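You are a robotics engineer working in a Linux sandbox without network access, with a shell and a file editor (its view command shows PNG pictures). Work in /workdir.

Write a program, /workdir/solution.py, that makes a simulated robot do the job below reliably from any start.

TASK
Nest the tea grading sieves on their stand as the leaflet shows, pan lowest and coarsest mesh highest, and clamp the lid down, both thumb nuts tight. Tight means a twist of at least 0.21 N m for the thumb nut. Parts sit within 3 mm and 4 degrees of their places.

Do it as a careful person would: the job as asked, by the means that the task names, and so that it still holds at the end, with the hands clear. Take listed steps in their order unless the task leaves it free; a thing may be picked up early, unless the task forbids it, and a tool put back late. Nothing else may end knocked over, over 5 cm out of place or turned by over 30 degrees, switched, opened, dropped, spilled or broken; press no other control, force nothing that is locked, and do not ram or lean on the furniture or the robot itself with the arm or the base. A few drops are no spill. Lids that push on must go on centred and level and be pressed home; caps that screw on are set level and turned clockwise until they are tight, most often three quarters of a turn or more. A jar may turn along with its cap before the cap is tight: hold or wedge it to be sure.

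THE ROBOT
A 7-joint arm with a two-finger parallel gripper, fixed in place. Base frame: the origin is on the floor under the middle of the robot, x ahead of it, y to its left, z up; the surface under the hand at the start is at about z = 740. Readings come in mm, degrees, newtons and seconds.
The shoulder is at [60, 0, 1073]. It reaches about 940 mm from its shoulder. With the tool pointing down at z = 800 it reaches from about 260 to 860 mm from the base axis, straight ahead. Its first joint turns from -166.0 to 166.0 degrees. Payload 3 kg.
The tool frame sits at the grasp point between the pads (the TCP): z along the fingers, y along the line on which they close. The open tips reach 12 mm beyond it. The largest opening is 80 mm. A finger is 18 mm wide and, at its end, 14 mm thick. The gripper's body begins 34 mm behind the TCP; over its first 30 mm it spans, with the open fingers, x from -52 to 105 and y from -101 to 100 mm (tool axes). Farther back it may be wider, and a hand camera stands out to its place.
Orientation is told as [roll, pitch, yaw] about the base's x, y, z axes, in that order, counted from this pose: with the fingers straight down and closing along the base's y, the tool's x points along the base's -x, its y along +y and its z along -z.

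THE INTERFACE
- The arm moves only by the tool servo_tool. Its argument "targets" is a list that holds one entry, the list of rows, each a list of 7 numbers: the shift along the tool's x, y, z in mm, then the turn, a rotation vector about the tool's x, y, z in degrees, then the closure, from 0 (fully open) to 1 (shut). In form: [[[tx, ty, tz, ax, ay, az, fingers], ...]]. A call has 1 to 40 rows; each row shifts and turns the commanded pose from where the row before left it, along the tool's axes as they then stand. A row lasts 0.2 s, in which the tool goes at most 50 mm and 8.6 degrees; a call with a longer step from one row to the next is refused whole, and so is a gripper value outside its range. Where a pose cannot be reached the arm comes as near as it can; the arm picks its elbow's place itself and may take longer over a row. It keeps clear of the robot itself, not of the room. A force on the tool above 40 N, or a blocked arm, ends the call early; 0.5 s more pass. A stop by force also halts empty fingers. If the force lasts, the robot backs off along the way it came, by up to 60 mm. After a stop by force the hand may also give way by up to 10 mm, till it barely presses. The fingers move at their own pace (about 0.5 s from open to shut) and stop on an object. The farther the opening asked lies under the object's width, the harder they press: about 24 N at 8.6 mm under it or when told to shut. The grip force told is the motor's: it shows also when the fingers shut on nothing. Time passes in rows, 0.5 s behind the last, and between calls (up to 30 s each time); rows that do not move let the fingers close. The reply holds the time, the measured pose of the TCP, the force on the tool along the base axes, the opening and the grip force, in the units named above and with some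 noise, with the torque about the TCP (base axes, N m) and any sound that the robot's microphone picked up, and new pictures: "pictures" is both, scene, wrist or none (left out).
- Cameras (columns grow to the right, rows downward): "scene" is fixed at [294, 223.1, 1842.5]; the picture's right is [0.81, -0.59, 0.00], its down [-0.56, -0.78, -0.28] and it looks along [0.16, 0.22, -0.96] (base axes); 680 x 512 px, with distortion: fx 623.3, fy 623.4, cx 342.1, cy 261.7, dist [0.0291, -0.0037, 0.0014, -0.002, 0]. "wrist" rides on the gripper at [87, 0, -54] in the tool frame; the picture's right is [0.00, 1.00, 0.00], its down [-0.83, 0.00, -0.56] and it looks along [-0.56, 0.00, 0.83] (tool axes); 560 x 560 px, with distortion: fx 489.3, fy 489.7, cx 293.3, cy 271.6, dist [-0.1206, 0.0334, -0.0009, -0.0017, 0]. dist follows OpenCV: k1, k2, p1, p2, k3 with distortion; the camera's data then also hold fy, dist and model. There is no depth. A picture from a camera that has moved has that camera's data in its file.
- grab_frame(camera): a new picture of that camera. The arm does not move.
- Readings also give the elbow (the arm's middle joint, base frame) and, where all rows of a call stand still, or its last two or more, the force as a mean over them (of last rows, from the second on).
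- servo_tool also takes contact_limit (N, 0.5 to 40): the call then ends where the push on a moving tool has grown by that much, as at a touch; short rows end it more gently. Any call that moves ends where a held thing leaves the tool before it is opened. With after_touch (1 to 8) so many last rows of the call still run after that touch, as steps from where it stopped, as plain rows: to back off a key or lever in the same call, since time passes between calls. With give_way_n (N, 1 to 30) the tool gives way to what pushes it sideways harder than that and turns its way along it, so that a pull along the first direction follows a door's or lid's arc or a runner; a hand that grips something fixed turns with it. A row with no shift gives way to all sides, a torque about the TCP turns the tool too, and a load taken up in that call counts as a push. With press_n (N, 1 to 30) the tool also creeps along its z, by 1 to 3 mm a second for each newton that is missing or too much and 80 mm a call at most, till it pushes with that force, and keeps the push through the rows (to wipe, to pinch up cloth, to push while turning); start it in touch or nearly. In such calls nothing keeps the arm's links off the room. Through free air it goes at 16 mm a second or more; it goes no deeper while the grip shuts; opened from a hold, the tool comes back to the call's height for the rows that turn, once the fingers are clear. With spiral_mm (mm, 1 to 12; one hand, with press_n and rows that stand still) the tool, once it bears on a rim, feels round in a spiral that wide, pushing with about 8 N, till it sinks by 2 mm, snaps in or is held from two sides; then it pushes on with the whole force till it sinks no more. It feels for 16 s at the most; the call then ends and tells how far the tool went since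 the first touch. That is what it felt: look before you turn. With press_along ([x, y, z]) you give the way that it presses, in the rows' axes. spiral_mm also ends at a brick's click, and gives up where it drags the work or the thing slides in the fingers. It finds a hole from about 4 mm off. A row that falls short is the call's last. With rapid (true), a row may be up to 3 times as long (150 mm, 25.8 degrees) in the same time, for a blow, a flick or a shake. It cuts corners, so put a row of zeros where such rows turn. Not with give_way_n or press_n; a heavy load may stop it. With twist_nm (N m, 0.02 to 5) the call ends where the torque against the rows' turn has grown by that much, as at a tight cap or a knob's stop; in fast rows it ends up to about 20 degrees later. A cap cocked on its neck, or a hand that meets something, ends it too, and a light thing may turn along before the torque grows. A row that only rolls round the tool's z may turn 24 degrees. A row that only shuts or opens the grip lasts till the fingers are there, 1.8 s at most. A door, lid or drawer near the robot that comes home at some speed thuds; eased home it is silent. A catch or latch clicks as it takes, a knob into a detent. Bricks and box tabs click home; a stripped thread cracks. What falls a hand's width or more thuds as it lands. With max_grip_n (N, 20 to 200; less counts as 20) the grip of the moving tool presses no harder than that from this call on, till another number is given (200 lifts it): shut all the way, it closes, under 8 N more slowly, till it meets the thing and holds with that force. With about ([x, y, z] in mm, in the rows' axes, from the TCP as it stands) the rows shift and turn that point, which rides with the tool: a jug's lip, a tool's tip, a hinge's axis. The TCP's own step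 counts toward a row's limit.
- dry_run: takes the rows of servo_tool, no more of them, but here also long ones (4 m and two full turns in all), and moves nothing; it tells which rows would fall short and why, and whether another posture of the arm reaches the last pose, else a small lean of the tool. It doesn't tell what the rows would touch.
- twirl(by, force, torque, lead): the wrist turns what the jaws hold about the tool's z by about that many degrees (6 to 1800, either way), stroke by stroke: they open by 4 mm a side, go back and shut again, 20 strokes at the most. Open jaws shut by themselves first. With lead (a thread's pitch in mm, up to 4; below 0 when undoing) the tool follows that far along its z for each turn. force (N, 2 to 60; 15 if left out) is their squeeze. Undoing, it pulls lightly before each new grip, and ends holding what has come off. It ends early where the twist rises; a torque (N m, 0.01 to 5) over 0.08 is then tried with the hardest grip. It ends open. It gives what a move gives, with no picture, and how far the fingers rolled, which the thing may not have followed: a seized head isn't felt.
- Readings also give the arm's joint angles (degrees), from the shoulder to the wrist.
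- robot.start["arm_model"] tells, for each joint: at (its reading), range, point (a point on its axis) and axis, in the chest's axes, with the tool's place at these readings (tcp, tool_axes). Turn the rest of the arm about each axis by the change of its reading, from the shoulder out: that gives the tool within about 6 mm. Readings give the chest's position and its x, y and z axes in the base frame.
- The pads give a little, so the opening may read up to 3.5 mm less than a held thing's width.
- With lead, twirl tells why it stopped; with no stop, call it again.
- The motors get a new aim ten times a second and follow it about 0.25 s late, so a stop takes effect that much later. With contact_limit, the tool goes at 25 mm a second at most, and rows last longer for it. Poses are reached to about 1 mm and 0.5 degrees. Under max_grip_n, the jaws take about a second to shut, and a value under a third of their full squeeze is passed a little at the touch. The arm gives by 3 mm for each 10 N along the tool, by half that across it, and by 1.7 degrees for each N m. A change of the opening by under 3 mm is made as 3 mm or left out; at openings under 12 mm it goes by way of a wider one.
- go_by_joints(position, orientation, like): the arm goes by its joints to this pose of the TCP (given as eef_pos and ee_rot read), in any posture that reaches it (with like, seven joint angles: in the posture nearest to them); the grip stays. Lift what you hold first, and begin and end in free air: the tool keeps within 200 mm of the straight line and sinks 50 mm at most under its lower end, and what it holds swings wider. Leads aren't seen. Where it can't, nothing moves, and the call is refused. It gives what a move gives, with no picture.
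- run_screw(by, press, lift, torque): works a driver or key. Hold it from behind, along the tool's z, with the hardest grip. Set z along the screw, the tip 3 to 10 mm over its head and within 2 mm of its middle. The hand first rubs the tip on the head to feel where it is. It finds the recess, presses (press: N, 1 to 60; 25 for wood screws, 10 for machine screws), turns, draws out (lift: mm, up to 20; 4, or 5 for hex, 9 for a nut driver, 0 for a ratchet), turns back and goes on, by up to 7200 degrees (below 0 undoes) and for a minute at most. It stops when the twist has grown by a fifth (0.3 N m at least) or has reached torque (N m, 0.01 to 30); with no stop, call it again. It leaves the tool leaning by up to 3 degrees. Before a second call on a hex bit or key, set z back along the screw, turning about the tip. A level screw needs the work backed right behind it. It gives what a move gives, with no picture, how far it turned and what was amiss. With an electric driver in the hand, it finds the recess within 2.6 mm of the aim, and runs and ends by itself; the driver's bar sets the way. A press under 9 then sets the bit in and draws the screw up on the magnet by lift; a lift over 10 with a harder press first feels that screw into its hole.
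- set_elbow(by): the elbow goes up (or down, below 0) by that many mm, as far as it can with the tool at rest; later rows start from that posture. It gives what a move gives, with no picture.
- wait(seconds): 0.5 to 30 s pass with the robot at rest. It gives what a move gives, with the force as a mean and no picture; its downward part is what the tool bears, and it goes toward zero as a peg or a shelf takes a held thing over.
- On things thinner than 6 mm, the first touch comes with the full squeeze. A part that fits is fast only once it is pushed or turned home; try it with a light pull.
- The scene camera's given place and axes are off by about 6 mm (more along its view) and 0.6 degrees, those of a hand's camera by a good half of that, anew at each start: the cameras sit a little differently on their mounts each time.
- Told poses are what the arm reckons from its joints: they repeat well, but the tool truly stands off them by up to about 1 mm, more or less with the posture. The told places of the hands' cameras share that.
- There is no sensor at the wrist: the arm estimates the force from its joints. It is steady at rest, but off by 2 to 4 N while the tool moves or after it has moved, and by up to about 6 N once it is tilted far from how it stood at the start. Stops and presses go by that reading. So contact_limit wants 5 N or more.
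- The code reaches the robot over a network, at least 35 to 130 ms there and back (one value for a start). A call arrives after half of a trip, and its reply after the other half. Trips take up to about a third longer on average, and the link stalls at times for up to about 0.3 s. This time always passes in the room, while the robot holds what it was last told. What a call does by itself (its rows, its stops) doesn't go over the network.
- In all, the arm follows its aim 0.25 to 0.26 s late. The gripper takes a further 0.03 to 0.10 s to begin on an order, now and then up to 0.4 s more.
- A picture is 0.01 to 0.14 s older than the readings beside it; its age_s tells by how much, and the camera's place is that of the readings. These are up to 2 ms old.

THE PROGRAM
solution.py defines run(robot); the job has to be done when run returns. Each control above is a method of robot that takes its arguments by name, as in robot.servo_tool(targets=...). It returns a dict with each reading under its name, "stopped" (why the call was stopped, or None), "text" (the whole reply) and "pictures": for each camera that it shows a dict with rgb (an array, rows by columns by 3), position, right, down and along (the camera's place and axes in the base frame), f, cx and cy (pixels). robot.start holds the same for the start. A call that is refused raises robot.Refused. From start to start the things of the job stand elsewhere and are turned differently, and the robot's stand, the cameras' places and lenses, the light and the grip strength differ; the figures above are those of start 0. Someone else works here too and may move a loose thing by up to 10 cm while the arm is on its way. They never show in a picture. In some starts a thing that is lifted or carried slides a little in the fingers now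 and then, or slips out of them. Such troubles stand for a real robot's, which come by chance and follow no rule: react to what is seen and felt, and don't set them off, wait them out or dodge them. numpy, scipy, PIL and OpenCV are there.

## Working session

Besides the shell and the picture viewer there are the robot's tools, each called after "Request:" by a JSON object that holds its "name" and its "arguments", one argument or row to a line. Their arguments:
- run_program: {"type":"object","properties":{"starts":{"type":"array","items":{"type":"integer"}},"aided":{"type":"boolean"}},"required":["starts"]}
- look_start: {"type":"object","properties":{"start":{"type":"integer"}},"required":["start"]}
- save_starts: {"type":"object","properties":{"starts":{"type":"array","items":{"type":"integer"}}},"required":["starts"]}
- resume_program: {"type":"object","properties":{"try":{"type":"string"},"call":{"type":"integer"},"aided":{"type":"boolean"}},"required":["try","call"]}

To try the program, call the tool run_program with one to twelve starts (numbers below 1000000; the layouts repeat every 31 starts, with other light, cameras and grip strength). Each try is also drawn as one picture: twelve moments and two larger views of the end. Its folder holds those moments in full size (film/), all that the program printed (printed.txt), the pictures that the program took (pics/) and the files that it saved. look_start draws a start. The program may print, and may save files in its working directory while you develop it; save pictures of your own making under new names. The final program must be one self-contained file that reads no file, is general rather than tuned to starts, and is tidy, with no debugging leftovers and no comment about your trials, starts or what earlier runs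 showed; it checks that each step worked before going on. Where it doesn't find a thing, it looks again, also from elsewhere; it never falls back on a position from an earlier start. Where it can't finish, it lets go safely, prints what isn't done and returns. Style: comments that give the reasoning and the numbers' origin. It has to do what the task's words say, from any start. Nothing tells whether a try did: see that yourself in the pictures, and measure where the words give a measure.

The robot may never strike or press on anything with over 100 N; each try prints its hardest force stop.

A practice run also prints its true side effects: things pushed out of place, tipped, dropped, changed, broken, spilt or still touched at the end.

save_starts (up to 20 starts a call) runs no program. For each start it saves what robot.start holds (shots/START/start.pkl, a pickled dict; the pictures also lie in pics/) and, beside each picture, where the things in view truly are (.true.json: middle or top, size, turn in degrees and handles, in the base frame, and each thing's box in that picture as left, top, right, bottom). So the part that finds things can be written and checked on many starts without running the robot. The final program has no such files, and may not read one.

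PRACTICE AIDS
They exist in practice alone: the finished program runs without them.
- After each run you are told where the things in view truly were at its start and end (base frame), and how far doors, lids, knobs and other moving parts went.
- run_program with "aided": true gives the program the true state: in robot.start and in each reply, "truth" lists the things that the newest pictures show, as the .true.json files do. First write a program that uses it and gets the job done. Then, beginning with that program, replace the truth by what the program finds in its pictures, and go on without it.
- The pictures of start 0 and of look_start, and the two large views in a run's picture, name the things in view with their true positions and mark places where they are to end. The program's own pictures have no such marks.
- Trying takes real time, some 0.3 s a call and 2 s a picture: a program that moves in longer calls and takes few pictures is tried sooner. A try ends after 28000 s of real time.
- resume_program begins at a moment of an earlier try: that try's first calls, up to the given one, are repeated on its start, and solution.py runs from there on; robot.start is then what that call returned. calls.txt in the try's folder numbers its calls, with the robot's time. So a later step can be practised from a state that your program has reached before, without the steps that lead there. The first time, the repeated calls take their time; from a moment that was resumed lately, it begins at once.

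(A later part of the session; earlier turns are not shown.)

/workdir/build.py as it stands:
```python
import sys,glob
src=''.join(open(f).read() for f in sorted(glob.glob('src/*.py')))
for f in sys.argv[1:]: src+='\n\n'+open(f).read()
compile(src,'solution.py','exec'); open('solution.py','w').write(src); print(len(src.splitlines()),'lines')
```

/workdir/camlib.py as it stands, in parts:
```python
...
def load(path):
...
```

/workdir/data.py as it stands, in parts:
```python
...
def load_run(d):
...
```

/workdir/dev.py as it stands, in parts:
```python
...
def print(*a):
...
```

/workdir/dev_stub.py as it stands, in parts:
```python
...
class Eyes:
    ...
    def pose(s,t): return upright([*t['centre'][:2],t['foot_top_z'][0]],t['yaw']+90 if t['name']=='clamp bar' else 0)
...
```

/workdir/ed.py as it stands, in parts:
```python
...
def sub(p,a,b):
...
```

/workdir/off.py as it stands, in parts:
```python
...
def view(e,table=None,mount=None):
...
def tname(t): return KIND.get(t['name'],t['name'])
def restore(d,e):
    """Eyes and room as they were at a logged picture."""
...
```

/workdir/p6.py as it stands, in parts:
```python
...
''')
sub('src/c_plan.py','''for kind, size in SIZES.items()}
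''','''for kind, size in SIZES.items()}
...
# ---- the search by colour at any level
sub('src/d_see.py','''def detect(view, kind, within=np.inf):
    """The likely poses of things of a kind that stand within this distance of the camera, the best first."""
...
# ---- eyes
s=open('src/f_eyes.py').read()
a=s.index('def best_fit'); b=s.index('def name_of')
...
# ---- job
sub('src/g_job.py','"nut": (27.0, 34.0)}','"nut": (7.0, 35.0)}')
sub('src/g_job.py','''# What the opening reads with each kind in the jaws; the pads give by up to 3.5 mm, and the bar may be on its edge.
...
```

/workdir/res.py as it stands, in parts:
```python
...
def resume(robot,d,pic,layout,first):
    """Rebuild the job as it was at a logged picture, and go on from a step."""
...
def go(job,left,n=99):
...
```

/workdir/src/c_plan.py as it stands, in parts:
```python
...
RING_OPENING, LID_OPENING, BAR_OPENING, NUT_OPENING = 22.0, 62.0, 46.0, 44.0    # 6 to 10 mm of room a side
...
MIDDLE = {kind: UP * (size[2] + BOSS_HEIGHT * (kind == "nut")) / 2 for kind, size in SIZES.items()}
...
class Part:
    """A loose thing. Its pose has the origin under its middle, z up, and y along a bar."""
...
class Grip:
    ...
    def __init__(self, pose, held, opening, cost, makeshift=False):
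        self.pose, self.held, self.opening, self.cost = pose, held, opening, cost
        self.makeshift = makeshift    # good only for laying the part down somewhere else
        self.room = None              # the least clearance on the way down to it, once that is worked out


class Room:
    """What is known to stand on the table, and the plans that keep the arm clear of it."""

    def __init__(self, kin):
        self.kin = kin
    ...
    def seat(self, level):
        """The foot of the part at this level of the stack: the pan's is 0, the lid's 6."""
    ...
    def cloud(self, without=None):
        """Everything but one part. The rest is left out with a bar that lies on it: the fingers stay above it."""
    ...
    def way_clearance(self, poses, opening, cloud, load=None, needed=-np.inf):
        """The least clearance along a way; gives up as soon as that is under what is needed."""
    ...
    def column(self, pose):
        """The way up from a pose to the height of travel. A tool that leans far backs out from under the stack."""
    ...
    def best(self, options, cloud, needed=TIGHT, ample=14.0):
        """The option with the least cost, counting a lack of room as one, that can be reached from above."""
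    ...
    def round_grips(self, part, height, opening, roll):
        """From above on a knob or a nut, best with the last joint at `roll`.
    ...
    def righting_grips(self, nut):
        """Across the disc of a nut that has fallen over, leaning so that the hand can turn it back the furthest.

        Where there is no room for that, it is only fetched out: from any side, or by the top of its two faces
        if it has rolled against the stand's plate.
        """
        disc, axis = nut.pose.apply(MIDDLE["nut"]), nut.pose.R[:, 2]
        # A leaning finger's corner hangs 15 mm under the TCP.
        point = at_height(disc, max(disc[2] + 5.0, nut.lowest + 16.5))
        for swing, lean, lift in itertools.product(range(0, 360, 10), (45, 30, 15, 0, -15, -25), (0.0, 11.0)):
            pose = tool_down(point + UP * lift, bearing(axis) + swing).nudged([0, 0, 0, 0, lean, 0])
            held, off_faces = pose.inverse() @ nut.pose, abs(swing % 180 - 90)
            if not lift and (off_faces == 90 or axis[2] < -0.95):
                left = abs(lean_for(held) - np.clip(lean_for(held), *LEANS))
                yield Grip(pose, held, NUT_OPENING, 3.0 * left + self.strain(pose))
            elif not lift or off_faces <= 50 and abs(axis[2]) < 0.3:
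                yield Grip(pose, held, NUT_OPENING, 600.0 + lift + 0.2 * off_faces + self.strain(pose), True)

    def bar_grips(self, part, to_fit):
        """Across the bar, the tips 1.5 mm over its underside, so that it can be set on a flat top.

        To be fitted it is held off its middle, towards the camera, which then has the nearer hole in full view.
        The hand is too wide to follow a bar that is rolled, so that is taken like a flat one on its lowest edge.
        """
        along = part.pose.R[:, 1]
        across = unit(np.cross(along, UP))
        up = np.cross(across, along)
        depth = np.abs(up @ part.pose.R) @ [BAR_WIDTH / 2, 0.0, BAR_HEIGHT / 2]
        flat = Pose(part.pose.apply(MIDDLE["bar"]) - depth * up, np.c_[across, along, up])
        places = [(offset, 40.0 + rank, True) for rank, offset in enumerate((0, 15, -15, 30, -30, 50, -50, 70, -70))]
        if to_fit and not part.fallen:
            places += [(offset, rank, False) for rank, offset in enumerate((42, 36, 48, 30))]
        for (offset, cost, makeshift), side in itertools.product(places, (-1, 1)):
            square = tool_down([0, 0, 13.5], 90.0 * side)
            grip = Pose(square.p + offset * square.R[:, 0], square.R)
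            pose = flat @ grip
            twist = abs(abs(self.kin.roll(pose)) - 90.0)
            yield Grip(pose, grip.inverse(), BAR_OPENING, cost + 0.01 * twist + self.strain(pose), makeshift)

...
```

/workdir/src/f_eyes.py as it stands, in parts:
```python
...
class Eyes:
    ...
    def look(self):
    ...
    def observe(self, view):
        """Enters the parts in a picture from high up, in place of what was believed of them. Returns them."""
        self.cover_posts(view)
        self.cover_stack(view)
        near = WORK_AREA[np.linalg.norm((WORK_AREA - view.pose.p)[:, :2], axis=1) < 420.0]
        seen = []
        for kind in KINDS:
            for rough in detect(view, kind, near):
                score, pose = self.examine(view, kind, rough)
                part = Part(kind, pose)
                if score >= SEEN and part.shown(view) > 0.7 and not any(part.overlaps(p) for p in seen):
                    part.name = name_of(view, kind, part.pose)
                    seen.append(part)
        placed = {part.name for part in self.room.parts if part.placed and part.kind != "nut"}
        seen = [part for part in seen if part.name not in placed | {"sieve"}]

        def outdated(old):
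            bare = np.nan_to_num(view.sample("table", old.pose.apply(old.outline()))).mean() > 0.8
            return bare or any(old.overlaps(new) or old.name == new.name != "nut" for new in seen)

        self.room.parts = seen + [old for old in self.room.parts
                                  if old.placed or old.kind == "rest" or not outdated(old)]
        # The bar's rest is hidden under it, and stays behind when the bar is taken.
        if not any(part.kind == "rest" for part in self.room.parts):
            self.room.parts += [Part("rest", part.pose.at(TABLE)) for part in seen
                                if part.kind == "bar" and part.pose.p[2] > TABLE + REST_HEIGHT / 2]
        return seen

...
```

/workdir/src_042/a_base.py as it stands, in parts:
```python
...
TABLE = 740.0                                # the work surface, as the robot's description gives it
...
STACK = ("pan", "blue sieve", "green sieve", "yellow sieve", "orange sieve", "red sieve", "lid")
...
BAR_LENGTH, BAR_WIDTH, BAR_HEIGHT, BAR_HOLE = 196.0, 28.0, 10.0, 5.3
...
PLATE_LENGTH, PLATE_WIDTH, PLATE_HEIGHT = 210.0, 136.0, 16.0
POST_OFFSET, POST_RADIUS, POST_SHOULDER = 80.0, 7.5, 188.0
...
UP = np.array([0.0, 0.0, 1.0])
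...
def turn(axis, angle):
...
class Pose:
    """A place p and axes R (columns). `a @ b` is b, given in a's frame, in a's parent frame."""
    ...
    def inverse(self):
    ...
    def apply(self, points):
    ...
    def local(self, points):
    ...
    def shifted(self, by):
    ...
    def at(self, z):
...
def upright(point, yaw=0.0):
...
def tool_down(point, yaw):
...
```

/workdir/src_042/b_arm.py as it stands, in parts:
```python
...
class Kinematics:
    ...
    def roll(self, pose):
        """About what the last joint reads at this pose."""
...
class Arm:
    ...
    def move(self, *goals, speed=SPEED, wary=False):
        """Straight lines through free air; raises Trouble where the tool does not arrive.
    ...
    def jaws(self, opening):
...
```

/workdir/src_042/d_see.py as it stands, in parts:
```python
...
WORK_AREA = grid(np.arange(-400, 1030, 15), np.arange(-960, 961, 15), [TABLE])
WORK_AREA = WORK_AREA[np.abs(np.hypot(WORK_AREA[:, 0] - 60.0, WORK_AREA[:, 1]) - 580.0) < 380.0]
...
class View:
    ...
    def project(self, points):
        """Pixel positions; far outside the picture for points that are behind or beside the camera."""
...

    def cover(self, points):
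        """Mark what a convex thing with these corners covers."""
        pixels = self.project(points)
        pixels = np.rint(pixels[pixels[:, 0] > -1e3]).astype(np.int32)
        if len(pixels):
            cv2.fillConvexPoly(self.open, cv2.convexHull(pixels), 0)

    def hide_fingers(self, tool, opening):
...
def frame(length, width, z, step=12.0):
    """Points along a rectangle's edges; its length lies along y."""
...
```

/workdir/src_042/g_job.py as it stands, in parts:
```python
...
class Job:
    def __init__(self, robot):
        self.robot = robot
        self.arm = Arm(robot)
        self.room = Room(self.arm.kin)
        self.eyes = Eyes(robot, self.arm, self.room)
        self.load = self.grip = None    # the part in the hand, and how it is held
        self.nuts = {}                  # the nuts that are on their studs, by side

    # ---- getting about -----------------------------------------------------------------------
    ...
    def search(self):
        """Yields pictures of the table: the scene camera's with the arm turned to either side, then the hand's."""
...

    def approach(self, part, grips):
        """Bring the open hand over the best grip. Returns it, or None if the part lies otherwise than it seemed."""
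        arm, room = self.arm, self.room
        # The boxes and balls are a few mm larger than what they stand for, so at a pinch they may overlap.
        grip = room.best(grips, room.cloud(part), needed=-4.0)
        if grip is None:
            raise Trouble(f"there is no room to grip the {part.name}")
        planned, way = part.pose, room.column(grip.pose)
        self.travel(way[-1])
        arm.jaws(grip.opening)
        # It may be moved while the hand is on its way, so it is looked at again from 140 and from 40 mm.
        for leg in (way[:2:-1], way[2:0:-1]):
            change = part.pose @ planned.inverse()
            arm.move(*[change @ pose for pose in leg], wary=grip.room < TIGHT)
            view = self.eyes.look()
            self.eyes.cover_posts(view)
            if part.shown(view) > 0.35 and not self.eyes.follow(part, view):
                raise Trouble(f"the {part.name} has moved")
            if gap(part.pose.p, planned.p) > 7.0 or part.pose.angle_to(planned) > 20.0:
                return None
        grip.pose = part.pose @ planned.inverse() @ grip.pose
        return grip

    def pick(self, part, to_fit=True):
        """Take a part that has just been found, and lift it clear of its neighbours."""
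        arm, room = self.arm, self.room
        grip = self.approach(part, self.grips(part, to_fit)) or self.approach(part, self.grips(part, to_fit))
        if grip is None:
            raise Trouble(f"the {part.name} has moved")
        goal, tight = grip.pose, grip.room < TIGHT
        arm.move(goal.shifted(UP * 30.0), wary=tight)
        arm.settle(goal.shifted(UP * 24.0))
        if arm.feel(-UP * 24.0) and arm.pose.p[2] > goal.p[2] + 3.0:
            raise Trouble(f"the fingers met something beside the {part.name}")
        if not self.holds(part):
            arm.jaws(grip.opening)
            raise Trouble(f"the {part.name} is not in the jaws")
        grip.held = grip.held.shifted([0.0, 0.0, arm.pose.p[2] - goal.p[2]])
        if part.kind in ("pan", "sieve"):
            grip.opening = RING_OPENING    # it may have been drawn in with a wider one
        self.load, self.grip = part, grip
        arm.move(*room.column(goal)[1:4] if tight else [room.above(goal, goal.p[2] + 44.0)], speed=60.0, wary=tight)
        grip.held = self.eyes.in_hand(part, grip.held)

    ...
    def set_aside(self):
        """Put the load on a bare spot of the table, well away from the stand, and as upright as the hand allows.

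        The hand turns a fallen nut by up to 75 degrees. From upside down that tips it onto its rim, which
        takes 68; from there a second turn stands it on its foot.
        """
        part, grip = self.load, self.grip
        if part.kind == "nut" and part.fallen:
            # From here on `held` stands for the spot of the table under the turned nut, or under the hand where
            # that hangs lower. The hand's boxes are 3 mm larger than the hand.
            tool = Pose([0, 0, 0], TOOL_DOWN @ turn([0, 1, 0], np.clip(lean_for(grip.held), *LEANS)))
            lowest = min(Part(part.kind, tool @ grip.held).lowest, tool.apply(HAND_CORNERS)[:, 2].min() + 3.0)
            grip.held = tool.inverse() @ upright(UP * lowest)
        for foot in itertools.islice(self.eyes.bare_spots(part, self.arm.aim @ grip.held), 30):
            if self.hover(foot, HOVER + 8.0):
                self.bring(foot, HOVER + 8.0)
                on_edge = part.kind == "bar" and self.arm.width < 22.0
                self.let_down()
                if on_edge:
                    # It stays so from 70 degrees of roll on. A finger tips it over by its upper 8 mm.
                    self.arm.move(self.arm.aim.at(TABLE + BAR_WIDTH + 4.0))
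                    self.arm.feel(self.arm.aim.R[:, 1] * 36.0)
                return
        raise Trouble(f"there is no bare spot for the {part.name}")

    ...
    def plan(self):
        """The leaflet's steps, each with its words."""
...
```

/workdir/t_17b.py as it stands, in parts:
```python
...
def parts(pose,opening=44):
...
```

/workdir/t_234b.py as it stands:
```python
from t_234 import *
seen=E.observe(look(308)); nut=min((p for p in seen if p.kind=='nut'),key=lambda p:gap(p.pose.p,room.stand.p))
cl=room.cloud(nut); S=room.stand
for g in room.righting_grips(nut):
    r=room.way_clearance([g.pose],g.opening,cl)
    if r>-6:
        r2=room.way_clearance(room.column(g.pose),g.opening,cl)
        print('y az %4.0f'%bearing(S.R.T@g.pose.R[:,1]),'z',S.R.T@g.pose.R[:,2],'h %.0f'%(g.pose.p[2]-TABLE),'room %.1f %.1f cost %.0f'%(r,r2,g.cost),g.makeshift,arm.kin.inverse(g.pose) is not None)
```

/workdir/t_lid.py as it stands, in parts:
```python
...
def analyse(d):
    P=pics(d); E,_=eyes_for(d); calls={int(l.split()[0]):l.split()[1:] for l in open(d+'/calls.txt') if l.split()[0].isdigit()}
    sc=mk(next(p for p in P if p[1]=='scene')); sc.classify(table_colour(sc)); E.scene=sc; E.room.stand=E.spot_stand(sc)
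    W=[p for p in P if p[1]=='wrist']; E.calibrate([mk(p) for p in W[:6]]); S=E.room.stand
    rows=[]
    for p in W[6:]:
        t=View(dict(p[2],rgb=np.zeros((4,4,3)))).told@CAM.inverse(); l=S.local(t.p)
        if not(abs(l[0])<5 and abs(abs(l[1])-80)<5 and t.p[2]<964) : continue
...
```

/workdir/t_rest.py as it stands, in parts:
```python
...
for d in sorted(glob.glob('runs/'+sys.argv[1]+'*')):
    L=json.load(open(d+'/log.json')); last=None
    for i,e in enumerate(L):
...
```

```bash
cd /workdir && python - <<'E'
from ed import sub
sub('src/c_plan.py','elif not lift or off_faces <= 50 and abs(axis[2]) < 0.3:','elif not lift or off_faces <= 50 and axis[2] > -0.95:')
sub('src/c_plan.py','''        self.room = None              # the least clearance on the way down to it, once that is worked out
''','''        self.room = None              # the least clearance on the way down to it, once that is worked out

    def resembles(self, other):
        """Whether the fingers would stand within 5 mm and 15 degrees of the same places."""
        a, b = self.pose, other.pose
        return np.linalg.norm(a.p - b.p) < 5.0 and abs(a.R[:, 1] @ b.R[:, 1]) > np.cos(np.radians(15.0))
''')
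sub('src/c_plan.py','''        depth = np.abs(up @ part.pose.R) @ [BAR_WIDTH / 2, 0.0, BAR_HEIGHT / 2]
''','''        depth, half = np.abs([up, across] @ part.pose.R) @ [BAR_WIDTH / 2, 0.0, BAR_HEIGHT / 2]
        opening = BAR_OPENING - max(0.0, BAR_WIDTH - 2 * half)
''')
sub('src/c_plan.py','grip.inverse(), BAR_OPENING, cost','grip.inverse(), opening, cost')
sub('src/g_job.py','''        self.nuts = {}                  # the nuts that are on their studs, by side
''','''        self.tried = []                 # the grips that have been tried since one last took hold
        self.nuts = {}                  # the nuts that are on their studs, by side
''')
sub('src/g_job.py','''    def approach(self, part, grips):
        """Bring the open hand over the best grip. Returns it, or None if the part lies otherwise than it seemed."""
        arm, room = self.arm, self.room
''','''    def approach(self, part, to_fit):
        """Bring the open hand over the best grip. Returns it, or None if the part lies otherwise than it seemed."""
        arm, room, grips = self.arm, self.room, list(self.grips(part, to_fit))
        for grip in grips:
            # What has failed comes up again only when everything else has failed as often.
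            grip.cost += 1000.0 * sum(map(grip.resembles, self.tried))
''')
sub('src/g_job.py','''        planned, way = part.pose, room.column(grip.pose)
''','''        self.tried.append(grip)
        planned, way = part.pose, room.column(grip.pose)
''')
sub('src/g_job.py','self.approach(part, self.grips(part, to_fit)) or self.approach(part, self.grips(part, to_fit))','self.approach(part, to_fit) or self.approach(part, to_fit)')
sub('src/g_job.py','self.load, self.grip = part, grip\n','self.load, self.grip, self.tried = part, grip, []\n')
E
python t_234b.py
cat > t_plate.py <<'E'
from off import *
for a in sys.argv[1:]:
    d=glob.glob(f'runs/{a}*')[0]; L=load_run(d)
    t0=[float(l.split()[0]) for l in open(d+'/detail.txt') if 'TEST DROP' in l][-1]
    k=[i for i,e in enumerate(L) if e['time']>t0 and e['camera']=='wrist'][:7]; ims=[]
    for i in k:
        e=L[i]; E=restore(d,e); v=E.look(); S=E.room.stand
        print(a,i,e['tag'][-40:],[(S.local(t['centre']).round(),t['tilt']) for t in e['truth'] if tname(t)=='nut'],'->',[(p.name,S.local(p.pose.p).round(),round(p.pose.tilt)) for p in E.observe(v)])
        ims.append(cv2.resize((v.rgb*(0.6+0.4*v.open[...,None])).astype(np.uint8)[...,::-1],(400,400),interpolation=cv2.INTER_AREA))
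    cv2.imwrite(f'v/pl_{a[-3:]}.png',np.hstack(ims[:4]))
cv2.imwrite('v/a.png',np.vstack([cv2.imread(f'v/pl_{a[-3:]}.png') for a in sys.argv[1:]]))
E
python t_plate.py 041_start144 041_start146 041_start148
```

```text
[ 0.28  2.7  -8.92 -0.44 -0.24  0.02] [ 0.05 -0.21  5.06] [530.24 460.78 740.  ] 45.03076529900639 [726.78 521.7  740.  ] 50.03076529900639
y az  -16 z [ 0.2   0.68 -0.71] h 32 room 0.1 0.1 cost 611 True True
y az   -6 z [ 0.08  0.7  -0.71] h 32 room 0.9 0.9 cost 615 True True
y az   -6 z [ 0.05  0.5  -0.87] h 32 room 3.0 3.0 cost 613 True True
y az    4 z [-0.03  0.5  -0.87] h 21 room -3.8 -3.8 cost 607 True True
y az    4 z [-0.03  0.5  -0.87] h 32 room 5.8 5.8 cost 617 True True
y az -176 z [-0.03  0.42 -0.91] h 32 room -0.1 -0.1 cost 615 True True
y az -166 z [-0.1   0.41 -0.91] h 21 room -2.4 -2.4 cost 611 True True
y az -166 z [-0.1   0.41 -0.91] h 32 room 7.1 7.1 cost 621 True True
041_start144 77 look_at [(array([-36.,  81.,  24.]), 0), (array([ -2., -79., 214.]), 0)] -> []
041_start144 78 fit_nut/assemble/g/find/confirm/look_at [(array([-36.,  81.,  24.]), 0), (array([ -2., -79., 214.]), 0)] -> []
041_start144 79 fit_nut/assemble/g/find/confirm/look_at [(array([-36.,  81.,  24.]), 0), (array([ -2., -79., 214.]), 0)] -> []
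041_start144 80 fit_nut/assemble/g/find/confirm/look_at [(array([-36.,  81.,  24.]), 0), (array([ -2., -79., 214.]), 0)] -> []
041_start144 83 fit_nut/assemble/g/find/search/look_at [(array([-36.,  81.,  24.]), 0), (array([ -2., -79., 214.]), 0)] -> []
041_start144 84 fit_nut/assemble/g/find/search/look_at [(array([-36.,  81.,  24.]), 0), (array([ -2., -79., 214.]), 0)] -> []
041_start144 85 fit_nut/assemble/g/find/search/look_at [(array([-36.,  81.,  24.]), 0), (array([ -2., -79., 214.]), 0)] -> []
041_start146 71 look_at [(array([-300., -139.,    8.]), 0), (array([-34., -81.,  24.]), 0)] -> []
041_start146 72 fit_nut/assemble/g/find/confirm/look_at [(array([-300., -139.,    8.]), 0), (array([-34., -81.,  24.]), 0)] -> [('nut', array([-299., -141.,   -0.]), 0)]
041_start146 73 fit_nut/assemble/g/find/confirm/look_at [(array([-300., -139.,    8.]), 0), (array([-34., -81.,  24.]), 0)] -> []
041_start146 74 fit_nut/assemble/g/find/confirm/look_at [(array([-300., -139.,    8.]), 0), (array([-34., -81.,  24.]), 0)] -> []
041_start146 75 fit_nut/assemble/g/find/confirm/look_at [(array([-300., -139.,    8.]), 0), (array([-34., -81.,  24.]), 0)] -> [('nut', array([-300., -141.,   -0.]), 0)]
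041_start146 76 fit_nut/assemble/g/pick/approach [(array([-300., -139.,    8.]), 0), (array([-34., -81.,  24.]), 0)] -> [('nut', array([-299., -140.,   -0.]), 0)]
041_start146 77 fit_nut/assemble/g/pick/approach [(array([-300., -139.,    8.]), 0), (array([-34., -81.,  24.]), 0)] -> [('nut', array([-299., -140.,   -0.]), 0)]
041_start148 68 look_at [(array([-43., -82.,  24.]), 0), (array([-306.,  -22.,    8.]), 0)] -> []
041_start148 69 fit_nut/assemble/g/find/confirm/look_at [(array([-43., -82.,  24.]), 0), (array([-306.,  -22.,    8.]), 0)] -> []
041_start148 70 fit_nut/assemble/g/find/confirm/look_at [(array([-43., -82.,  24.]), 0), (array([-306.,  -22.,    8.]), 0)] -> []
041_start148 71 fit_nut/assemble/g/find/confirm/look_at [(array([-43., -82.,  24.]), 0), (array([-306.,  -22.,    8.]), 0)] -> []
041_start148 72 fit_nut/assemble/g/find/confirm/look_at [(array([-43., -82.,  24.]), 0), (array([-306.,  -22.,    8.]), 0)] -> [('nut', array([-306.,  -21.,   -0.]), 0)]
041_start148 73 fit_nut/assemble/g/pick/approach [(array([-43., -82.,  24.]), 0), (array([-306.,  -22.,    8.]), 0)] -> [('nut', array([-306.,  -21.,   -0.]), 0)]
041_start148 74 fit_nut/assemble/g/pick/approach [(array([-43., -82.,  24.]), 0), (array([-306.,  -22.,    8.]), 0)] -> [('nut', array([-306.,  -21.,   -0.]), 0)]
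```

View /workdir/v/a.png

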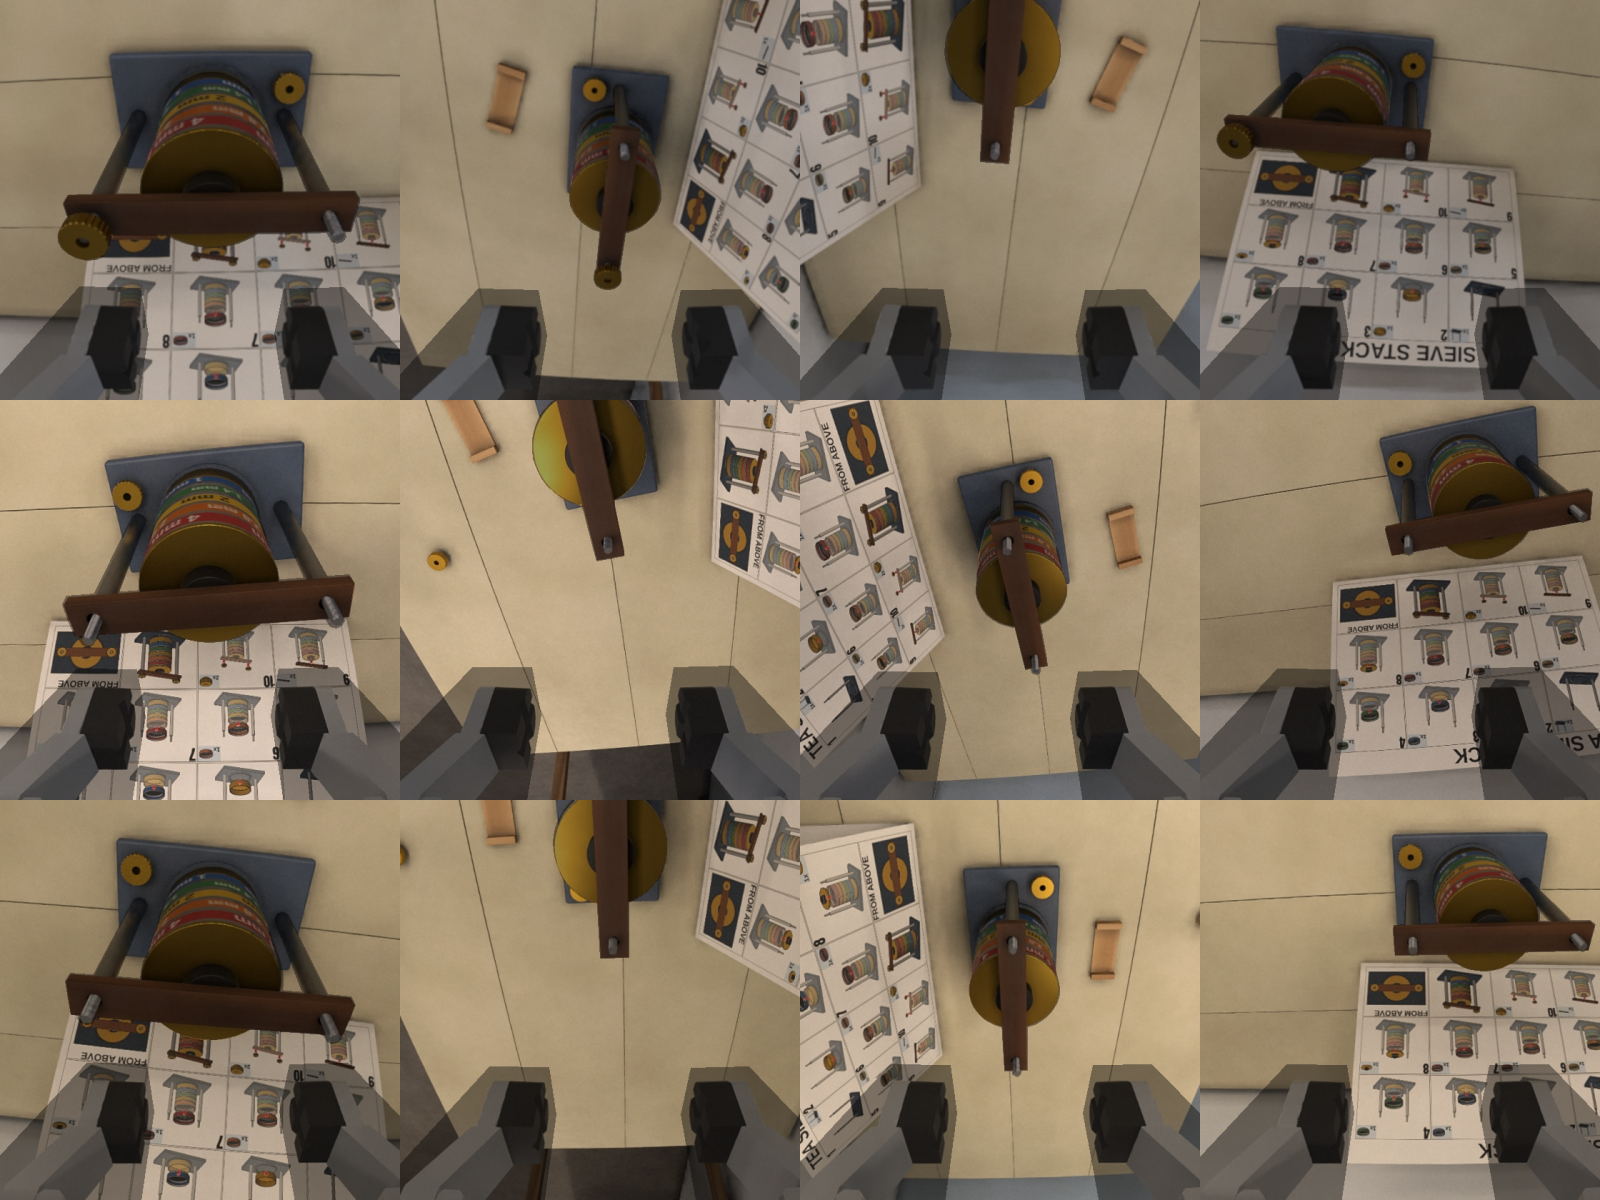

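```bash
cd /workdir && python - <<'E'
from ed import sub
sub('src/d_see.py','''    def cover(self, points):
        """Mark what a convex thing with these corners covers."""
        pixels = self.project(points)
        pixels = np.rint(pixels[pixels[:, 0] > -1e3]).astype(np.int32)
        if len(pixels):
            cv2.fillConvexPoly(self.open, cv2.convexHull(pixels), 0)
''','''    def hull(self, points):
        """The mask of a convex thing with these corners."""
        pixels, mask = self.project(points), np.zeros_like(self.open)
        pixels = np.rint(pixels[pixels[:, 0] > -1e3]).astype(np.int32)
        if len(pixels):
            cv2.fillConvexPoly(mask, cv2.convexHull(pixels), 1)
        return mask > 0

    def cover(self, points):
        self.open[self.hull(points)] = 0
''')
sub('src/f_eyes.py','''        near = WORK_AREA[np.linalg.norm((WORK_AREA - view.pose.p)[:, :2], axis=1) < 420.0]
''','''        # What has come down on the stand's plate is sought like what lies on the table.
        plate = view.hull(self.room.stand.apply(frame(PLATE_LENGTH, PLATE_WIDTH, PLATE_HEIGHT)))
        view.colours["table"] = np.maximum(view.colours["table"], plate * view.colours["slate"])
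        near = WORK_AREA[np.linalg.norm((WORK_AREA - view.pose.p)[:, :2], axis=1) < 420.0]
''')
E
python t_plate.py 041_start144 041_start146 041_start148 | cut -c1-220
cat > t_plate2.py <<'E'
from off import *
for a,i in (('041_start144',78),('041_start146',73),('041_start148',70)):
    d=glob.glob(f'runs/{a}*')[0]; L=load_run(d); e=L[i]; E=restore(d,e); room=E.room; S=room.stand
    nut=[p for p in E.observe(E.look()) if p.raised][0]
    g=room.best(room.round_grips(nut,16,44,-45),room.cloud(nut),needed=-4.0)
    print(a,g and (S.local(g.pose.p),S.R.T@g.pose.R[:,2],g.room,g.cost))
d='runs/041_start136'; L=load_run(d)
for i in range(len(L)-6,len(L)):
    e=L[i]; E=restore(d,e); room=E.room; S=room.stand
    if e['camera']!='wrist': continue
    b=[p for p in E.observe(E.look()) if p.kind=='bar']
    if b:
        g=room.best(room.bar_grips(b[0],True),room.cloud(b[0]),needed=-4.0)
        print(i,S.local(b[0].pose.apply(MIDDLE['bar'])),b[0].pose.tilt,b[0].pose.yaw-S.yaw,g and (S.local(g.pose.p),g.opening,g.room,g.cost),[(S.local(p.pose.p),p.pose.yaw-S.yaw) for p in room.parts if p.kind=='rest'])
E
python t_plate2.py
```

```text
041_start144 77 look_at [(array([-36.,  81.,  24.]), 0), (array([ -2., -79., 214.]), 0)] -> [('nut', array([-35.,  80.,  16.]), 0)]
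041_start144 78 fit_nut/assemble/g/find/confirm/look_at [(array([-36.,  81.,  24.]), 0), (array([ -2., -79., 214.]), 0)] -> [('nut', array([-35.,  80.,  16.]), 0)]
041_start144 79 fit_nut/assemble/g/find/confirm/look_at [(array([-36.,  81.,  24.]), 0), (array([ -2., -79., 214.]), 0)] -> []
041_start144 80 fit_nut/assemble/g/find/confirm/look_at [(array([-36.,  81.,  24.]), 0), (array([ -2., -79., 214.]), 0)] -> [('nut', array([-34.,  80.,  16.]), 0)]
041_start144 83 fit_nut/assemble/g/find/search/look_at [(array([-36.,  81.,  24.]), 0), (array([ -2., -79., 214.]), 0)] -> [('nut', array([-35.,  80.,  16.]), 0)]
041_start144 84 fit_nut/assemble/g/find/search/look_at [(array([-36.,  81.,  24.]), 0), (array([ -2., -79., 214.]), 0)] -> [('nut', array([-33.,  80.,  16.]), 0)]
041_start144 85 fit_nut/assemble/g/find/search/look_at [(array([-36.,  81.,  24.]), 0), (array([ -2., -79., 214.]), 0)] -> []
041_start146 71 look_at [(array([-300., -139.,    8.]), 0), (array([-34., -81.,  24.]), 0)] -> [('nut', array([-34., -83.,  16.]), 0)]
041_start146 72 fit_nut/assemble/g/find/confirm/look_at [(array([-300., -139.,    8.]), 0), (array([-34., -81.,  24.]), 0)] -> [('nut', array([-299., -141.,   -0.]), 0)]
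041_start146 73 fit_nut/assemble/g/find/confirm/look_at [(array([-300., -139.,    8.]), 0), (array([-34., -81.,  24.]), 0)] -> [('nut', array([-34., -84.,  16.]), 0)]
041_start146 74 fit_nut/assemble/g/find/confirm/look_at [(array([-300., -139.,    8.]), 0), (array([-34., -81.,  24.]), 0)] -> [('nut', array([-34., -83.,  16.]), 0)]
041_start146 75 fit_nut/assemble/g/find/confirm/look_at [(array([-300., -139.,    8.]), 0), (array([-34., -81.,  24.]), 0)] -> [('nut', array([-300., -141.,   -0.]), 0)]
041_start146 76 fit_nut/assemble/g/pick/approach [(array([-300., -139.,    8.]), 0), (array([-34., -81.,  24.]), 0)] -> [('nut', array([-299., -140.,   -0.]), 0), ('nut', array([-34., -82.,  16.]), 0)]
041_start146 77 fit_nut/assemble/g/pick/approach [(array([-300., -139.,    8.]), 0), (array([-34., -81.,  24.]), 0)] -> [('nut', array([-299., -140.,   -0.]), 0)]
041_start148 68 look_at [(array([-43., -82.,  24.]), 0), (array([-306.,  -22.,    8.]), 0)] -> [('nut', array([-42., -81.,  16.]), 0)]
041_start148 69 fit_nut/assemble/g/find/confirm/look_at [(array([-43., -82.,  24.]), 0), (array([-306.,  -22.,    8.]), 0)] -> []
041_start148 70 fit_nut/assemble/g/find/confirm/look_at [(array([-43., -82.,  24.]), 0), (array([-306.,  -22.,    8.]), 0)] -> [('nut', array([-42., -81.,  16.]), 0)]
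041_start148 71 fit_nut/assemble/g/find/confirm/look_at [(array([-43., -82.,  24.]), 0), (array([-306.,  -22.,    8.]), 0)] -> [('nut', array([-42., -81.,  16.]), 0)]
041_start148 72 fit_nut/assemble/g/find/confirm/look_at [(array([-43., -82.,  24.]), 0), (array([-306.,  -22.,    8.]), 0)] -> [('nut', array([-306.,  -21.,   -0.]), 0)]
041_start148 73 fit_nut/assemble/g/pick/approach [(array([-43., -82.,  24.]), 0), (array([-306.,  -22.,    8.]), 0)] -> [('nut', array([-306.,  -21.,   -0.]), 0)]
041_start148 74 fit_nut/assemble/g/pick/approach [(array([-43., -82.,  24.]), 0), (array([-306.,  -22.,    8.]), 0)] -> [('nut', array([-306.,  -21.,   -0.]), 0)]
041_start144 (array([-34.64,  80.34,  34.7 ]), array([ 0.33, -0.38, -0.87]), -0.4115933092125168, np.float64(31.31440787087298))
041_start146 (array([-34.3 , -83.65,  34.7 ]), array([ 0.27,  0.42, -0.87]), -0.4875106725399778, np.float64(25.182545253553506))
041_start148 (array([-42.22, -80.96,  34.7 ]), array([ 0.34,  0.37, -0.87]), 3.456922092911949, np.float64(25.60606075101099))
151 [-118.99   22.35   14.82] 89.7845132039043 -10.79575273001251 None [(array([-158.58,  -22.38,    0.  ]), -7.836812946291616)]
155 [-118.82   22.22   14.17] 89.89439498447699 -10.572892014469573 None [(array([-158.58,  -22.38,    0.  ]), -7.836812946291616)]
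```

```bash
cd /workdir && cat > t_plate3.py <<'E'
from off import *
d='runs/041_start136'; L=load_run(d)
e=L[151]; E=restore(d,e); room=E.room; S=room.stand
b=[p for p in E.observe(E.look()) if p.kind=='bar'][0]
cl=room.cloud(b)
for g in room.bar_grips(b,True):
    print(S.local(g.pose.p),'%.0f'%room.kin.roll(g.pose),g.opening,'%.1f %.1f'%(room.way_clearance([g.pose],g.opening,cl),room.way_clearance(room.column(g.pose),g.opening,cl)))
print(S.p,S.yaw)
# how much of the ground in front of the finished stack can a flat bar be fetched from?
room.parts=[p for p in room.parts if p.placed]
for x in (-85,-100,-115,-130,-150):
    row=''
    for y in (-60,-30,0,30,60):
        for yaw in (-20,0,20):
            q=Part('bar',S@upright([x,y,0],yaw)); g=room.best(room.bar_grips(q,True),room.cloud(q),needed=-4.0); row+='%4s'%('-' if g is None else '%.0f'%g.room)
        row+=' |'
    print(x,row)
E
python t_plate3.py
```

```text
[-118.99   22.35   14.3 ] 68 28.105239290582084 -35.1 -35.2
[-118.99   22.35   14.3 ] -112 28.105239290582084 -35.1 -35.2
[-116.19   37.08   14.18] 69 28.105239290582084 -33.5 -33.6
[-121.8     7.61   14.43] -114 28.105239290582084 -34.5 -34.5
[-121.8     7.61   14.43] 66 28.105239290582084 -34.5 -34.5
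[-116.19   37.08   14.18] -111 28.105239290582084 -33.5 -33.6
[-113.38   51.81   14.06] 70 28.105239290582084 -28.7 -29.2
[-124.61   -7.12   14.55] -115 28.105239290582084 -29.8 -29.8
[-124.61   -7.12   14.55] 65 28.105239290582084 -29.8 -29.8
[-113.38   51.81   14.06] -110 28.105239290582084 -28.7 -29.2
[-109.63   71.46   13.89] 72 28.105239290582084 -21.0 -21.3
[-128.36  -26.77   14.72] -117 28.105239290582084 -21.9 -21.9
[-128.36  -26.77   14.72] 63 28.105239290582084 -21.9 -21.9
[-109.63   71.46   13.89] -108 28.105239290582084 -21.0 -21.3
[-105.88   91.1    13.73] 74 28.105239290582084 -9.9 -9.9
[-132.11  -46.41   14.88] -118 28.105239290582084 -10.0 -10.4
[-132.11  -46.41   14.88] 62 28.105239290582084 -10.0 -10.4
[-105.88   91.1    13.73] -106 28.105239290582084 -9.9 -9.9
[678.77 361.65 740.  ] 59.89621996824471
-85    3   8   - |   3   -   - |   -   -   - |   -   -   3 |   -   7   3 |
-100   12   8   - |  -0   -   - |  10   -  10 |   -   -  -0 |   -   8  12 |
-115   16   4   - |  14   4  -4 |  -1   -  -1 |  -4   4  14 |   -   4  16 |
-130   29  15   4 |  26  -2   6 |   7   -   7 |   6  15  26 |   4  15  29 |
-150   33  28   5 |  32  10   6 |  16   5  15 |   6   9  32 |   5  27  33 |
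```

```bash
cd /workdir && python - <<'E'
from ed import sub
sub('src/c_plan.py','''        places = [(offset, 40.0 + rank, True) for rank, offset in enumerate((0, 15, -15, 30, -30, 50, -50, 70, -70))]
        if to_fit and not part.fallen:
            places += [(offset, rank, False) for rank, offset in enumerate((42, 36, 48, 30))]
        for (offset, cost, makeshift), side in itertools.product(places, (-1, 1)):
            square = tool_down([0, 0, 13.5], 90.0 * side)
            grip = Pose(square.p + offset * square.R[:, 0], square.R)
''','''        # Offset, lean, cost, and whether it is a makeshift. Near the stack the hand only has room towards an end.
        places = [(sign * offset, sign * lean, 40.0 + offset / 8.0 + lean, True) for sign in (-1, 1)
                  for offset, lean in ((0, 0), (15, 0), (30, 0), (50, 0), (70, 0), (70, 25), (86, 25))]
        if to_fit and not part.fallen:
            places += [(offset, 0, rank, False) for rank, offset in enumerate((42, 36, 48, 30))]
        for (offset, lean, cost, makeshift), side in itertools.product(places, (-1, 1)):
            square = tool_down([0, 0, 13.5 + 0.09 * abs(lean)], 90.0 * side)
            grip = Pose(square.p + offset * square.R[:, 0], square.R @ turn([0, 1, 0], -lean))
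''')
E
python t_plate3.py
```

```text
[-118.99   22.35   14.3 ] 68 28.105239290582084 -35.1 -35.2
[-118.99   22.35   14.3 ] -112 28.105239290582084 -35.1 -35.2
[-121.8     7.61   14.43] 66 28.105239290582084 -34.5 -34.5
[-116.19   37.08   14.18] -111 28.105239290582084 -33.5 -33.6
[-124.61   -7.12   14.55] 65 28.105239290582084 -29.8 -29.8
[-113.38   51.81   14.06] -110 28.105239290582084 -28.7 -29.2
[-128.36  -26.77   14.72] 63 28.105239290582084 -21.9 -21.9
[-109.63   71.46   13.89] -108 28.105239290582084 -21.0 -21.3
[-132.11  -46.41   14.88] 62 28.105239290582084 -10.0 -10.4
[-105.88   91.1    13.73] -106 28.105239290582084 -9.9 -9.9
[-132.1   -46.39   17.13] 40 28.105239290582084 0.0 0.0
[-105.88   91.12   15.98] -54 28.105239290582084 -5.4 -5.4
[-135.1   -62.11   17.26] 40 28.105239290582084 -0.6 -0.6
[-102.88  106.84   15.85] -53 28.105239290582084 -4.6 -5.4
[-118.99   22.35   14.3 ] 68 28.105239290582084 -35.1 -35.2
[-118.99   22.35   14.3 ] -112 28.105239290582084 -35.1 -35.2
[-116.19   37.08   14.18] 69 28.105239290582084 -33.5 -33.6
[-121.8     7.61   14.43] -114 28.105239290582084 -34.5 -34.5
[-113.38   51.81   14.06] 70 28.105239290582084 -28.7 -29.2
[-124.61   -7.12   14.55] -115 28.105239290582084 -29.8 -29.8
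[-109.63   71.46   13.89] 72 28.105239290582084 -21.0 -21.3
[-128.36  -26.77   14.72] -117 28.105239290582084 -21.9 -21.9
[-105.88   91.1    13.73] 74 28.105239290582084 -9.9 -9.9
[-132.11  -46.41   14.88] -118 28.105239290582084 -10.0 -10.4
[-105.88   91.12   15.98] 126 28.105239290582084 -inf -inf
[-132.1   -46.39   17.13] -140 28.105239290582084 0.0 0.0
[-102.88  106.84   15.85] 127 28.105239290582084 -inf -inf
[-135.1   -62.11   17.26] -140 28.105239290582084 -0.6 -0.6
[678.77 361.65 740.  ] 59.89621996824471
-85    3   8  -1 |   3  -3   6 |   7   -   7 |   6  -3   3 |  10   7   3 |
-100   12   8   4 |  -0  -3  14 |  10   -  10 |  14  -3  -0 |  10   8  12 |
-115   16   4  13 |  14   4  21 |  -1   3  -1 |  21   4  14 |  13   4  16 |
-130   29  15   4 |  26  -2   6 |   7  14   7 |   6  15  26 |   4  15  29 |
-150   33  28   5 |  32  10   6 |  16   5  15 |   6   9  32 |   5  27  33 |
```

```bash
cd /workdir && python - <<'E'
from ed import sub
sub('src/g_job.py','''                    self.arm.move(self.arm.aim.at(TABLE + BAR_WIDTH + 4.0))
''','''                    self.arm.jaws(BAR_OPENING)
                    self.arm.move(self.arm.aim.at(TABLE + BAR_WIDTH + 4.0))
''')
import json
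for a in ('144','146','148','136'):
    d='runs/041_start'+a; L=json.load(open(d+'/log.json'))
    t0=[float(l.split()[0]) for l in open(d+'/detail.txt') if 'TEST DROP' in l][-1]
    i=[i for i,e in enumerate(L) if e['time']>t0][0]
    calls=[l.split() for l in open(d+'/calls.txt') if l[0].isdigit()]
    print(a,i,L[i]['time'],L[i]['tag'],L[i]['part'],[c for c in calls if abs(float(c[1])-L[i]['time'])<0.4],[(p[0],p[1]) for p in L[i]['parts']])
E
head -5 runs/041_start144/calls.txt
```

```text
144 77 491.5 look_at/look nut [['305', '491.5', 's', 'go_by_joints'], ['306', '491.5', 's', 'grab_frame']] [('nut', False), ('nut', True), ('bar', True), ('lid', True), ('red sieve', True), ('orange sieve', True), ('yellow sieve', True), ('green sieve', True), ('blue sieve', True), ('pan', True), ('rest', False)]
146 71 468.4 look_at/look nut [['275', '468.4', 's', 'go_by_joints'], ['276', '468.5', 's', 'grab_frame']] [('nut', False), ('nut', False), ('bar', True), ('lid', True), ('red sieve', True), ('orange sieve', True), ('yellow sieve', True), ('green sieve', True), ('blue sieve', True), ('pan', True), ('rest', False)]
148 68 426.9 look_at/look nut [['258', '426.9', 's', 'go_by_joints'], ['259', '427.0', 's', 'grab_frame']] [('nut', False), ('bar', True), ('nut', False), ('lid', True), ('red sieve', True), ('orange sieve', True), ('yellow sieve', True), ('green sieve', True), ('blue sieve', True), ('pan', True), ('rest', False)]
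136 57 370.5 look_at/look bar [['230', '370.5', 's', 'go_by_joints'], ['231', '370.6', 's', 'grab_frame']] [('bar', False), ('nut', False), ('nut', False), ('lid', True), ('red sieve', True), ('orange sieve', True), ('yellow sieve', True), ('green sieve', True), ('blue sieve', True), ('pan', True), ('rest', False)]
1 2.4 s go_by_joints
2 2.4 s grab_frame
3 6.1 s go_by_joints
4 6.1 s grab_frame
5 7.2 s go_by_joints
```

```bash
cd /workdir && grep -n "BAR_OPENING" src/*.py && cat > rmany.py <<'E'
def run(robot):
    t=robot.start['time']
    for d,pic,when,first in (('041_start144',77,491.5,'put the left nut on'),('041_start146',71,468.4,'put the right nut on'),('041_start148',68,426.9,'put the right nut on'),('041_start136',57,370.5,'put the bar on')):
        e=json.load(open(f'/workdir/runs/{d}/log.json'))[pic]
        if np.linalg.norm(np.array(e['p'])-robot.start['eef_pos'])<5:
            job,left=resume(robot,d,pic,int(d[-3:])%31,first)
            return go(job,[s for s in left if s[0].startswith('put')])
    st=pickle.load(open(f'/workdir/shots/{234%31}/start.pkl','rb'))
    class R:
        start=dict(robot.start,arm_model=st['arm_model'],pictures=st['pictures']); Refused=robot.Refused
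        def __getattr__(s,n): return getattr(robot,n)
    job=Job(R()); E=job.eyes; room=job.room; job.arm.closure=1-job.arm.width/80
    E.mount=np.array([0.28,2.7,-8.92,-0.44,-0.24,0.02]); E.table=np.array([0.05,-0.21,5.06]); E.calibrated=True
    room.stand=upright([530.24,460.78,740],45.03); room.leaflet=upright([726.78,521.7,740],50.03)
    def add(n,pose,placed=True):
        q=Part(n.split()[-1],pose); q.name=n; q.placed=placed; room.parts.append(q); return q
    for l,n in enumerate(STACK): add(n,room.seat(l))
    add('bar',room.stand.shifted(UP*POST_SHOULDER)); add('rest',upright([427,332,740],30),False)
    add('nut',upright([686,473,740]),False); add('nut',upright([583,104,740]),False)
    next(job.search())
    go(job,job.plan()[10:])
E
python build.py dev.py res.py rmany.py
```

```text
src/c_plan.py:17:RING_OPENING, LID_OPENING, BAR_OPENING, NUT_OPENING = 22.0, 62.0, 46.0, 44.0    # 6 to 10 mm of room a side
src/c_plan.py:318:        opening = BAR_OPENING - max(0.0, BAR_WIDTH - 2 * half)
src/g_job.py:246:                    self.arm.jaws(BAR_OPENING)
1965 lines
```

Request:
{"name": "resume_program", "arguments": {
  "try": "042_start234",
  "call": 265,
  "aided": true
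}}

```text
start 234: the program ran to its end; ended at 1065 s after 192 calls; force stops 0; side effects: none; picture: runs/043_start234/film.png
truly, at the start (base frame, mm): sieve stand middle [530.0, 460.0, 849.0], turned -45.0 degrees; brass pan middle [697.0, 43.0, 756.0], turned -125.0 degrees; blue sieve middle [415.0, 648.0, 756.0], turned 32.0 degrees; green sieve middle [587.0, 230.0, 756.0], turned -130.0 degrees; yellow sieve middle [298.0, 796.0, 756.0], turned 92.0 degrees; orange sieve middle [725.0, 350.0, 756.0], turned -12.0 degrees; red sieve middle [206.0, 484.0, 756.0], turned 143.0 degrees; sieve lid middle [152.0, 685.0, 753.0], turned -94.0 degrees; clamp bar middle [427.0, 332.0, 758.0], turned -60.0 degrees; thumb nut middle [686.0, 473.0, 748.0], turned -168.0 degrees; thumb nut middle [583.0, 104.0, 748.0], turned 47.0 degrees; bar rest middle [427.0, 332.0, 746.0], turned -60.0 degrees
truly, at the end (base frame, mm): sieve stand middle [530.0, 459.0, 849.0], turned -45.0 degrees; brass pan middle [530.0, 460.0, 772.0], turned -80.0 degrees; blue sieve middle [530.0, 461.0, 796.0], turned 17.0 degrees; green sieve middle [531.0, 461.0, 820.0], turned -100.0 degrees; yellow sieve middle [531.0, 460.0, 844.0], turned 62.0 degrees; orange sieve middle [531.0, 460.0, 868.0], turned -42.0 degrees; red sieve middle [531.0, 460.0, 892.0], turned 113.0 degrees; sieve lid middle [531.0, 460.0, 913.0], turned -134.0 degrees; clamp bar middle [530.0, 460.0, 933.0], turned -45.0 degrees; thumb nut middle [586.0, 402.0, 946.0], turned -128.0 degrees; thumb nut middle [474.0, 516.0, 946.0], turned 71.0 degrees; bar rest middle [427.0, 332.0, 746.0], turned -60.0 degrees; leaflet middle [783.0, 585.0, 873.0], turned -41.0 degrees
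496 nut Trouble: the nut has to be laid down for a better grip
541 nut Trouble: the nut has to be laid down for a better grip
1065 nut left []
```

Request:
{"name": "resume_program", "arguments": {
  "try": "041_start144",
  "call": 305,
  "aided": true
}}

```text
start 144: the program ran to its end; ended at 605 s after 54 calls; force stops 1, the hardest at 40 N; side effects: none; picture: runs/044_start144/film.png
truly, at the start (base frame, mm): sieve stand middle [576.0, 493.0, 849.0], turned -45.0 degrees; brass pan middle [874.0, 311.0, 756.0], turned 122.0 degrees; blue sieve middle [375.0, 619.0, 756.0], turned -15.0 degrees; green sieve middle [579.0, 256.0, 756.0], turned -40.0 degrees; yellow sieve middle [339.0, 816.0, 756.0], turned -143.0 degrees; orange sieve middle [719.0, 354.0, 756.0], turned -41.0 degrees; red sieve middle [266.0, 370.0, 756.0], turned 135.0 degrees; sieve lid middle [174.0, 662.0, 753.0], turned -89.0 degrees; clamp bar middle [427.0, 410.0, 758.0], turned -60.0 degrees; thumb nut middle [707.0, 139.0, 748.0], turned 172.0 degrees; thumb nut middle [520.0, 165.0, 748.0], turned 100.0 degrees; bar rest middle [427.0, 410.0, 746.0], turned -60.0 degrees
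truly, at the end (base frame, mm): sieve stand middle [576.0, 493.0, 849.0], turned -45.0 degrees; brass pan middle [576.0, 494.0, 772.0], turned 146.0 degrees; blue sieve middle [576.0, 494.0, 796.0], turned -34.0 degrees; green sieve middle [576.0, 494.0, 820.0], turned -17.0 degrees; yellow sieve middle [575.0, 495.0, 844.0], turned -169.0 degrees; orange sieve middle [576.0, 495.0, 868.0], turned -26.0 degrees; red sieve middle [575.0, 494.0, 892.0], turned 120.0 degrees; sieve lid middle [576.0, 493.0, 913.0], turned -126.0 degrees; clamp bar middle [576.0, 493.0, 933.0], turned -45.0 degrees; thumb nut middle [520.0, 550.0, 954.0], turned -36.0 degrees; thumb nut middle [632.0, 436.0, 954.0], turned 104.0 degrees; leaflet middle [694.0, 685.0, 873.0], turned -44.0 degrees; bar rest middle [427.0, 410.0, 746.0], turned -60.0 degrees
534 nut Trouble: the nut has to be laid down for a better grip
604 nut left []
```

Request:
{"name": "resume_program", "arguments": {
  "try": "041_start146",
  "call": 275,
  "aided": true
}}

```text
start 146: the program ran to its end; ended at 629 s after 79 calls; force stops 0; side effects: none; picture: runs/045_start146/film.png
truly, at the start (base frame, mm): sieve stand middle [544.0, 474.0, 849.0], turned -40.0 degrees; brass pan middle [852.0, 200.0, 756.0], turned 20.0 degrees; blue sieve middle [437.0, 672.0, 756.0], turned 44.0 degrees; green sieve middle [612.0, 265.0, 756.0], turned -29.0 degrees; yellow sieve middle [306.0, 781.0, 756.0], turned 33.0 degrees; orange sieve middle [736.0, 349.0, 756.0], turned 141.0 degrees; red sieve middle [265.0, 369.0, 756.0], turned 172.0 degrees; sieve lid middle [162.0, 653.0, 753.0], turned -28.0 degrees; clamp bar middle [415.0, 387.0, 758.0], turned -40.0 degrees; thumb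 nut middle [457.0, 155.0, 748.0], turned -121.0 degrees; thumb nut middle [582.0, 148.0, 748.0], turned -97.0 degrees; bar rest middle [415.0, 387.0, 746.0], turned -40.0 degrees
truly, at the end (base frame, mm): sieve stand middle [544.0, 474.0, 849.0], turned -40.0 degrees; brass pan middle [546.0, 473.0, 772.0], turned 50.0 degrees; blue sieve middle [546.0, 474.0, 796.0], turned 27.0 degrees; green sieve middle [547.0, 475.0, 820.0], turned -11.0 degrees; yellow sieve middle [548.0, 475.0, 844.0], turned 2.0 degrees; orange sieve middle [547.0, 475.0, 868.0], turned 154.0 degrees; red sieve middle [546.0, 474.0, 892.0], turned -151.0 degrees; sieve lid middle [545.0, 474.0, 913.0], turned -64.0 degrees; clamp bar middle [545.0, 473.0, 933.0], turned -41.0 degrees; thumb nut middle [484.0, 526.0, 954.0], turned -108.0 degrees; thumb nut middle [605.0, 422.0, 954.0], turned -84.0 degrees; bar rest middle [405.0, 377.0, 746.0], turned -33.0 degrees; leaflet middle [739.0, 641.0, 873.0], turned -46.0 degrees
517 nut Trouble: the nut has to be laid down for a better grip
584 nut spiral
625 nut spiral
629 nut left []
```

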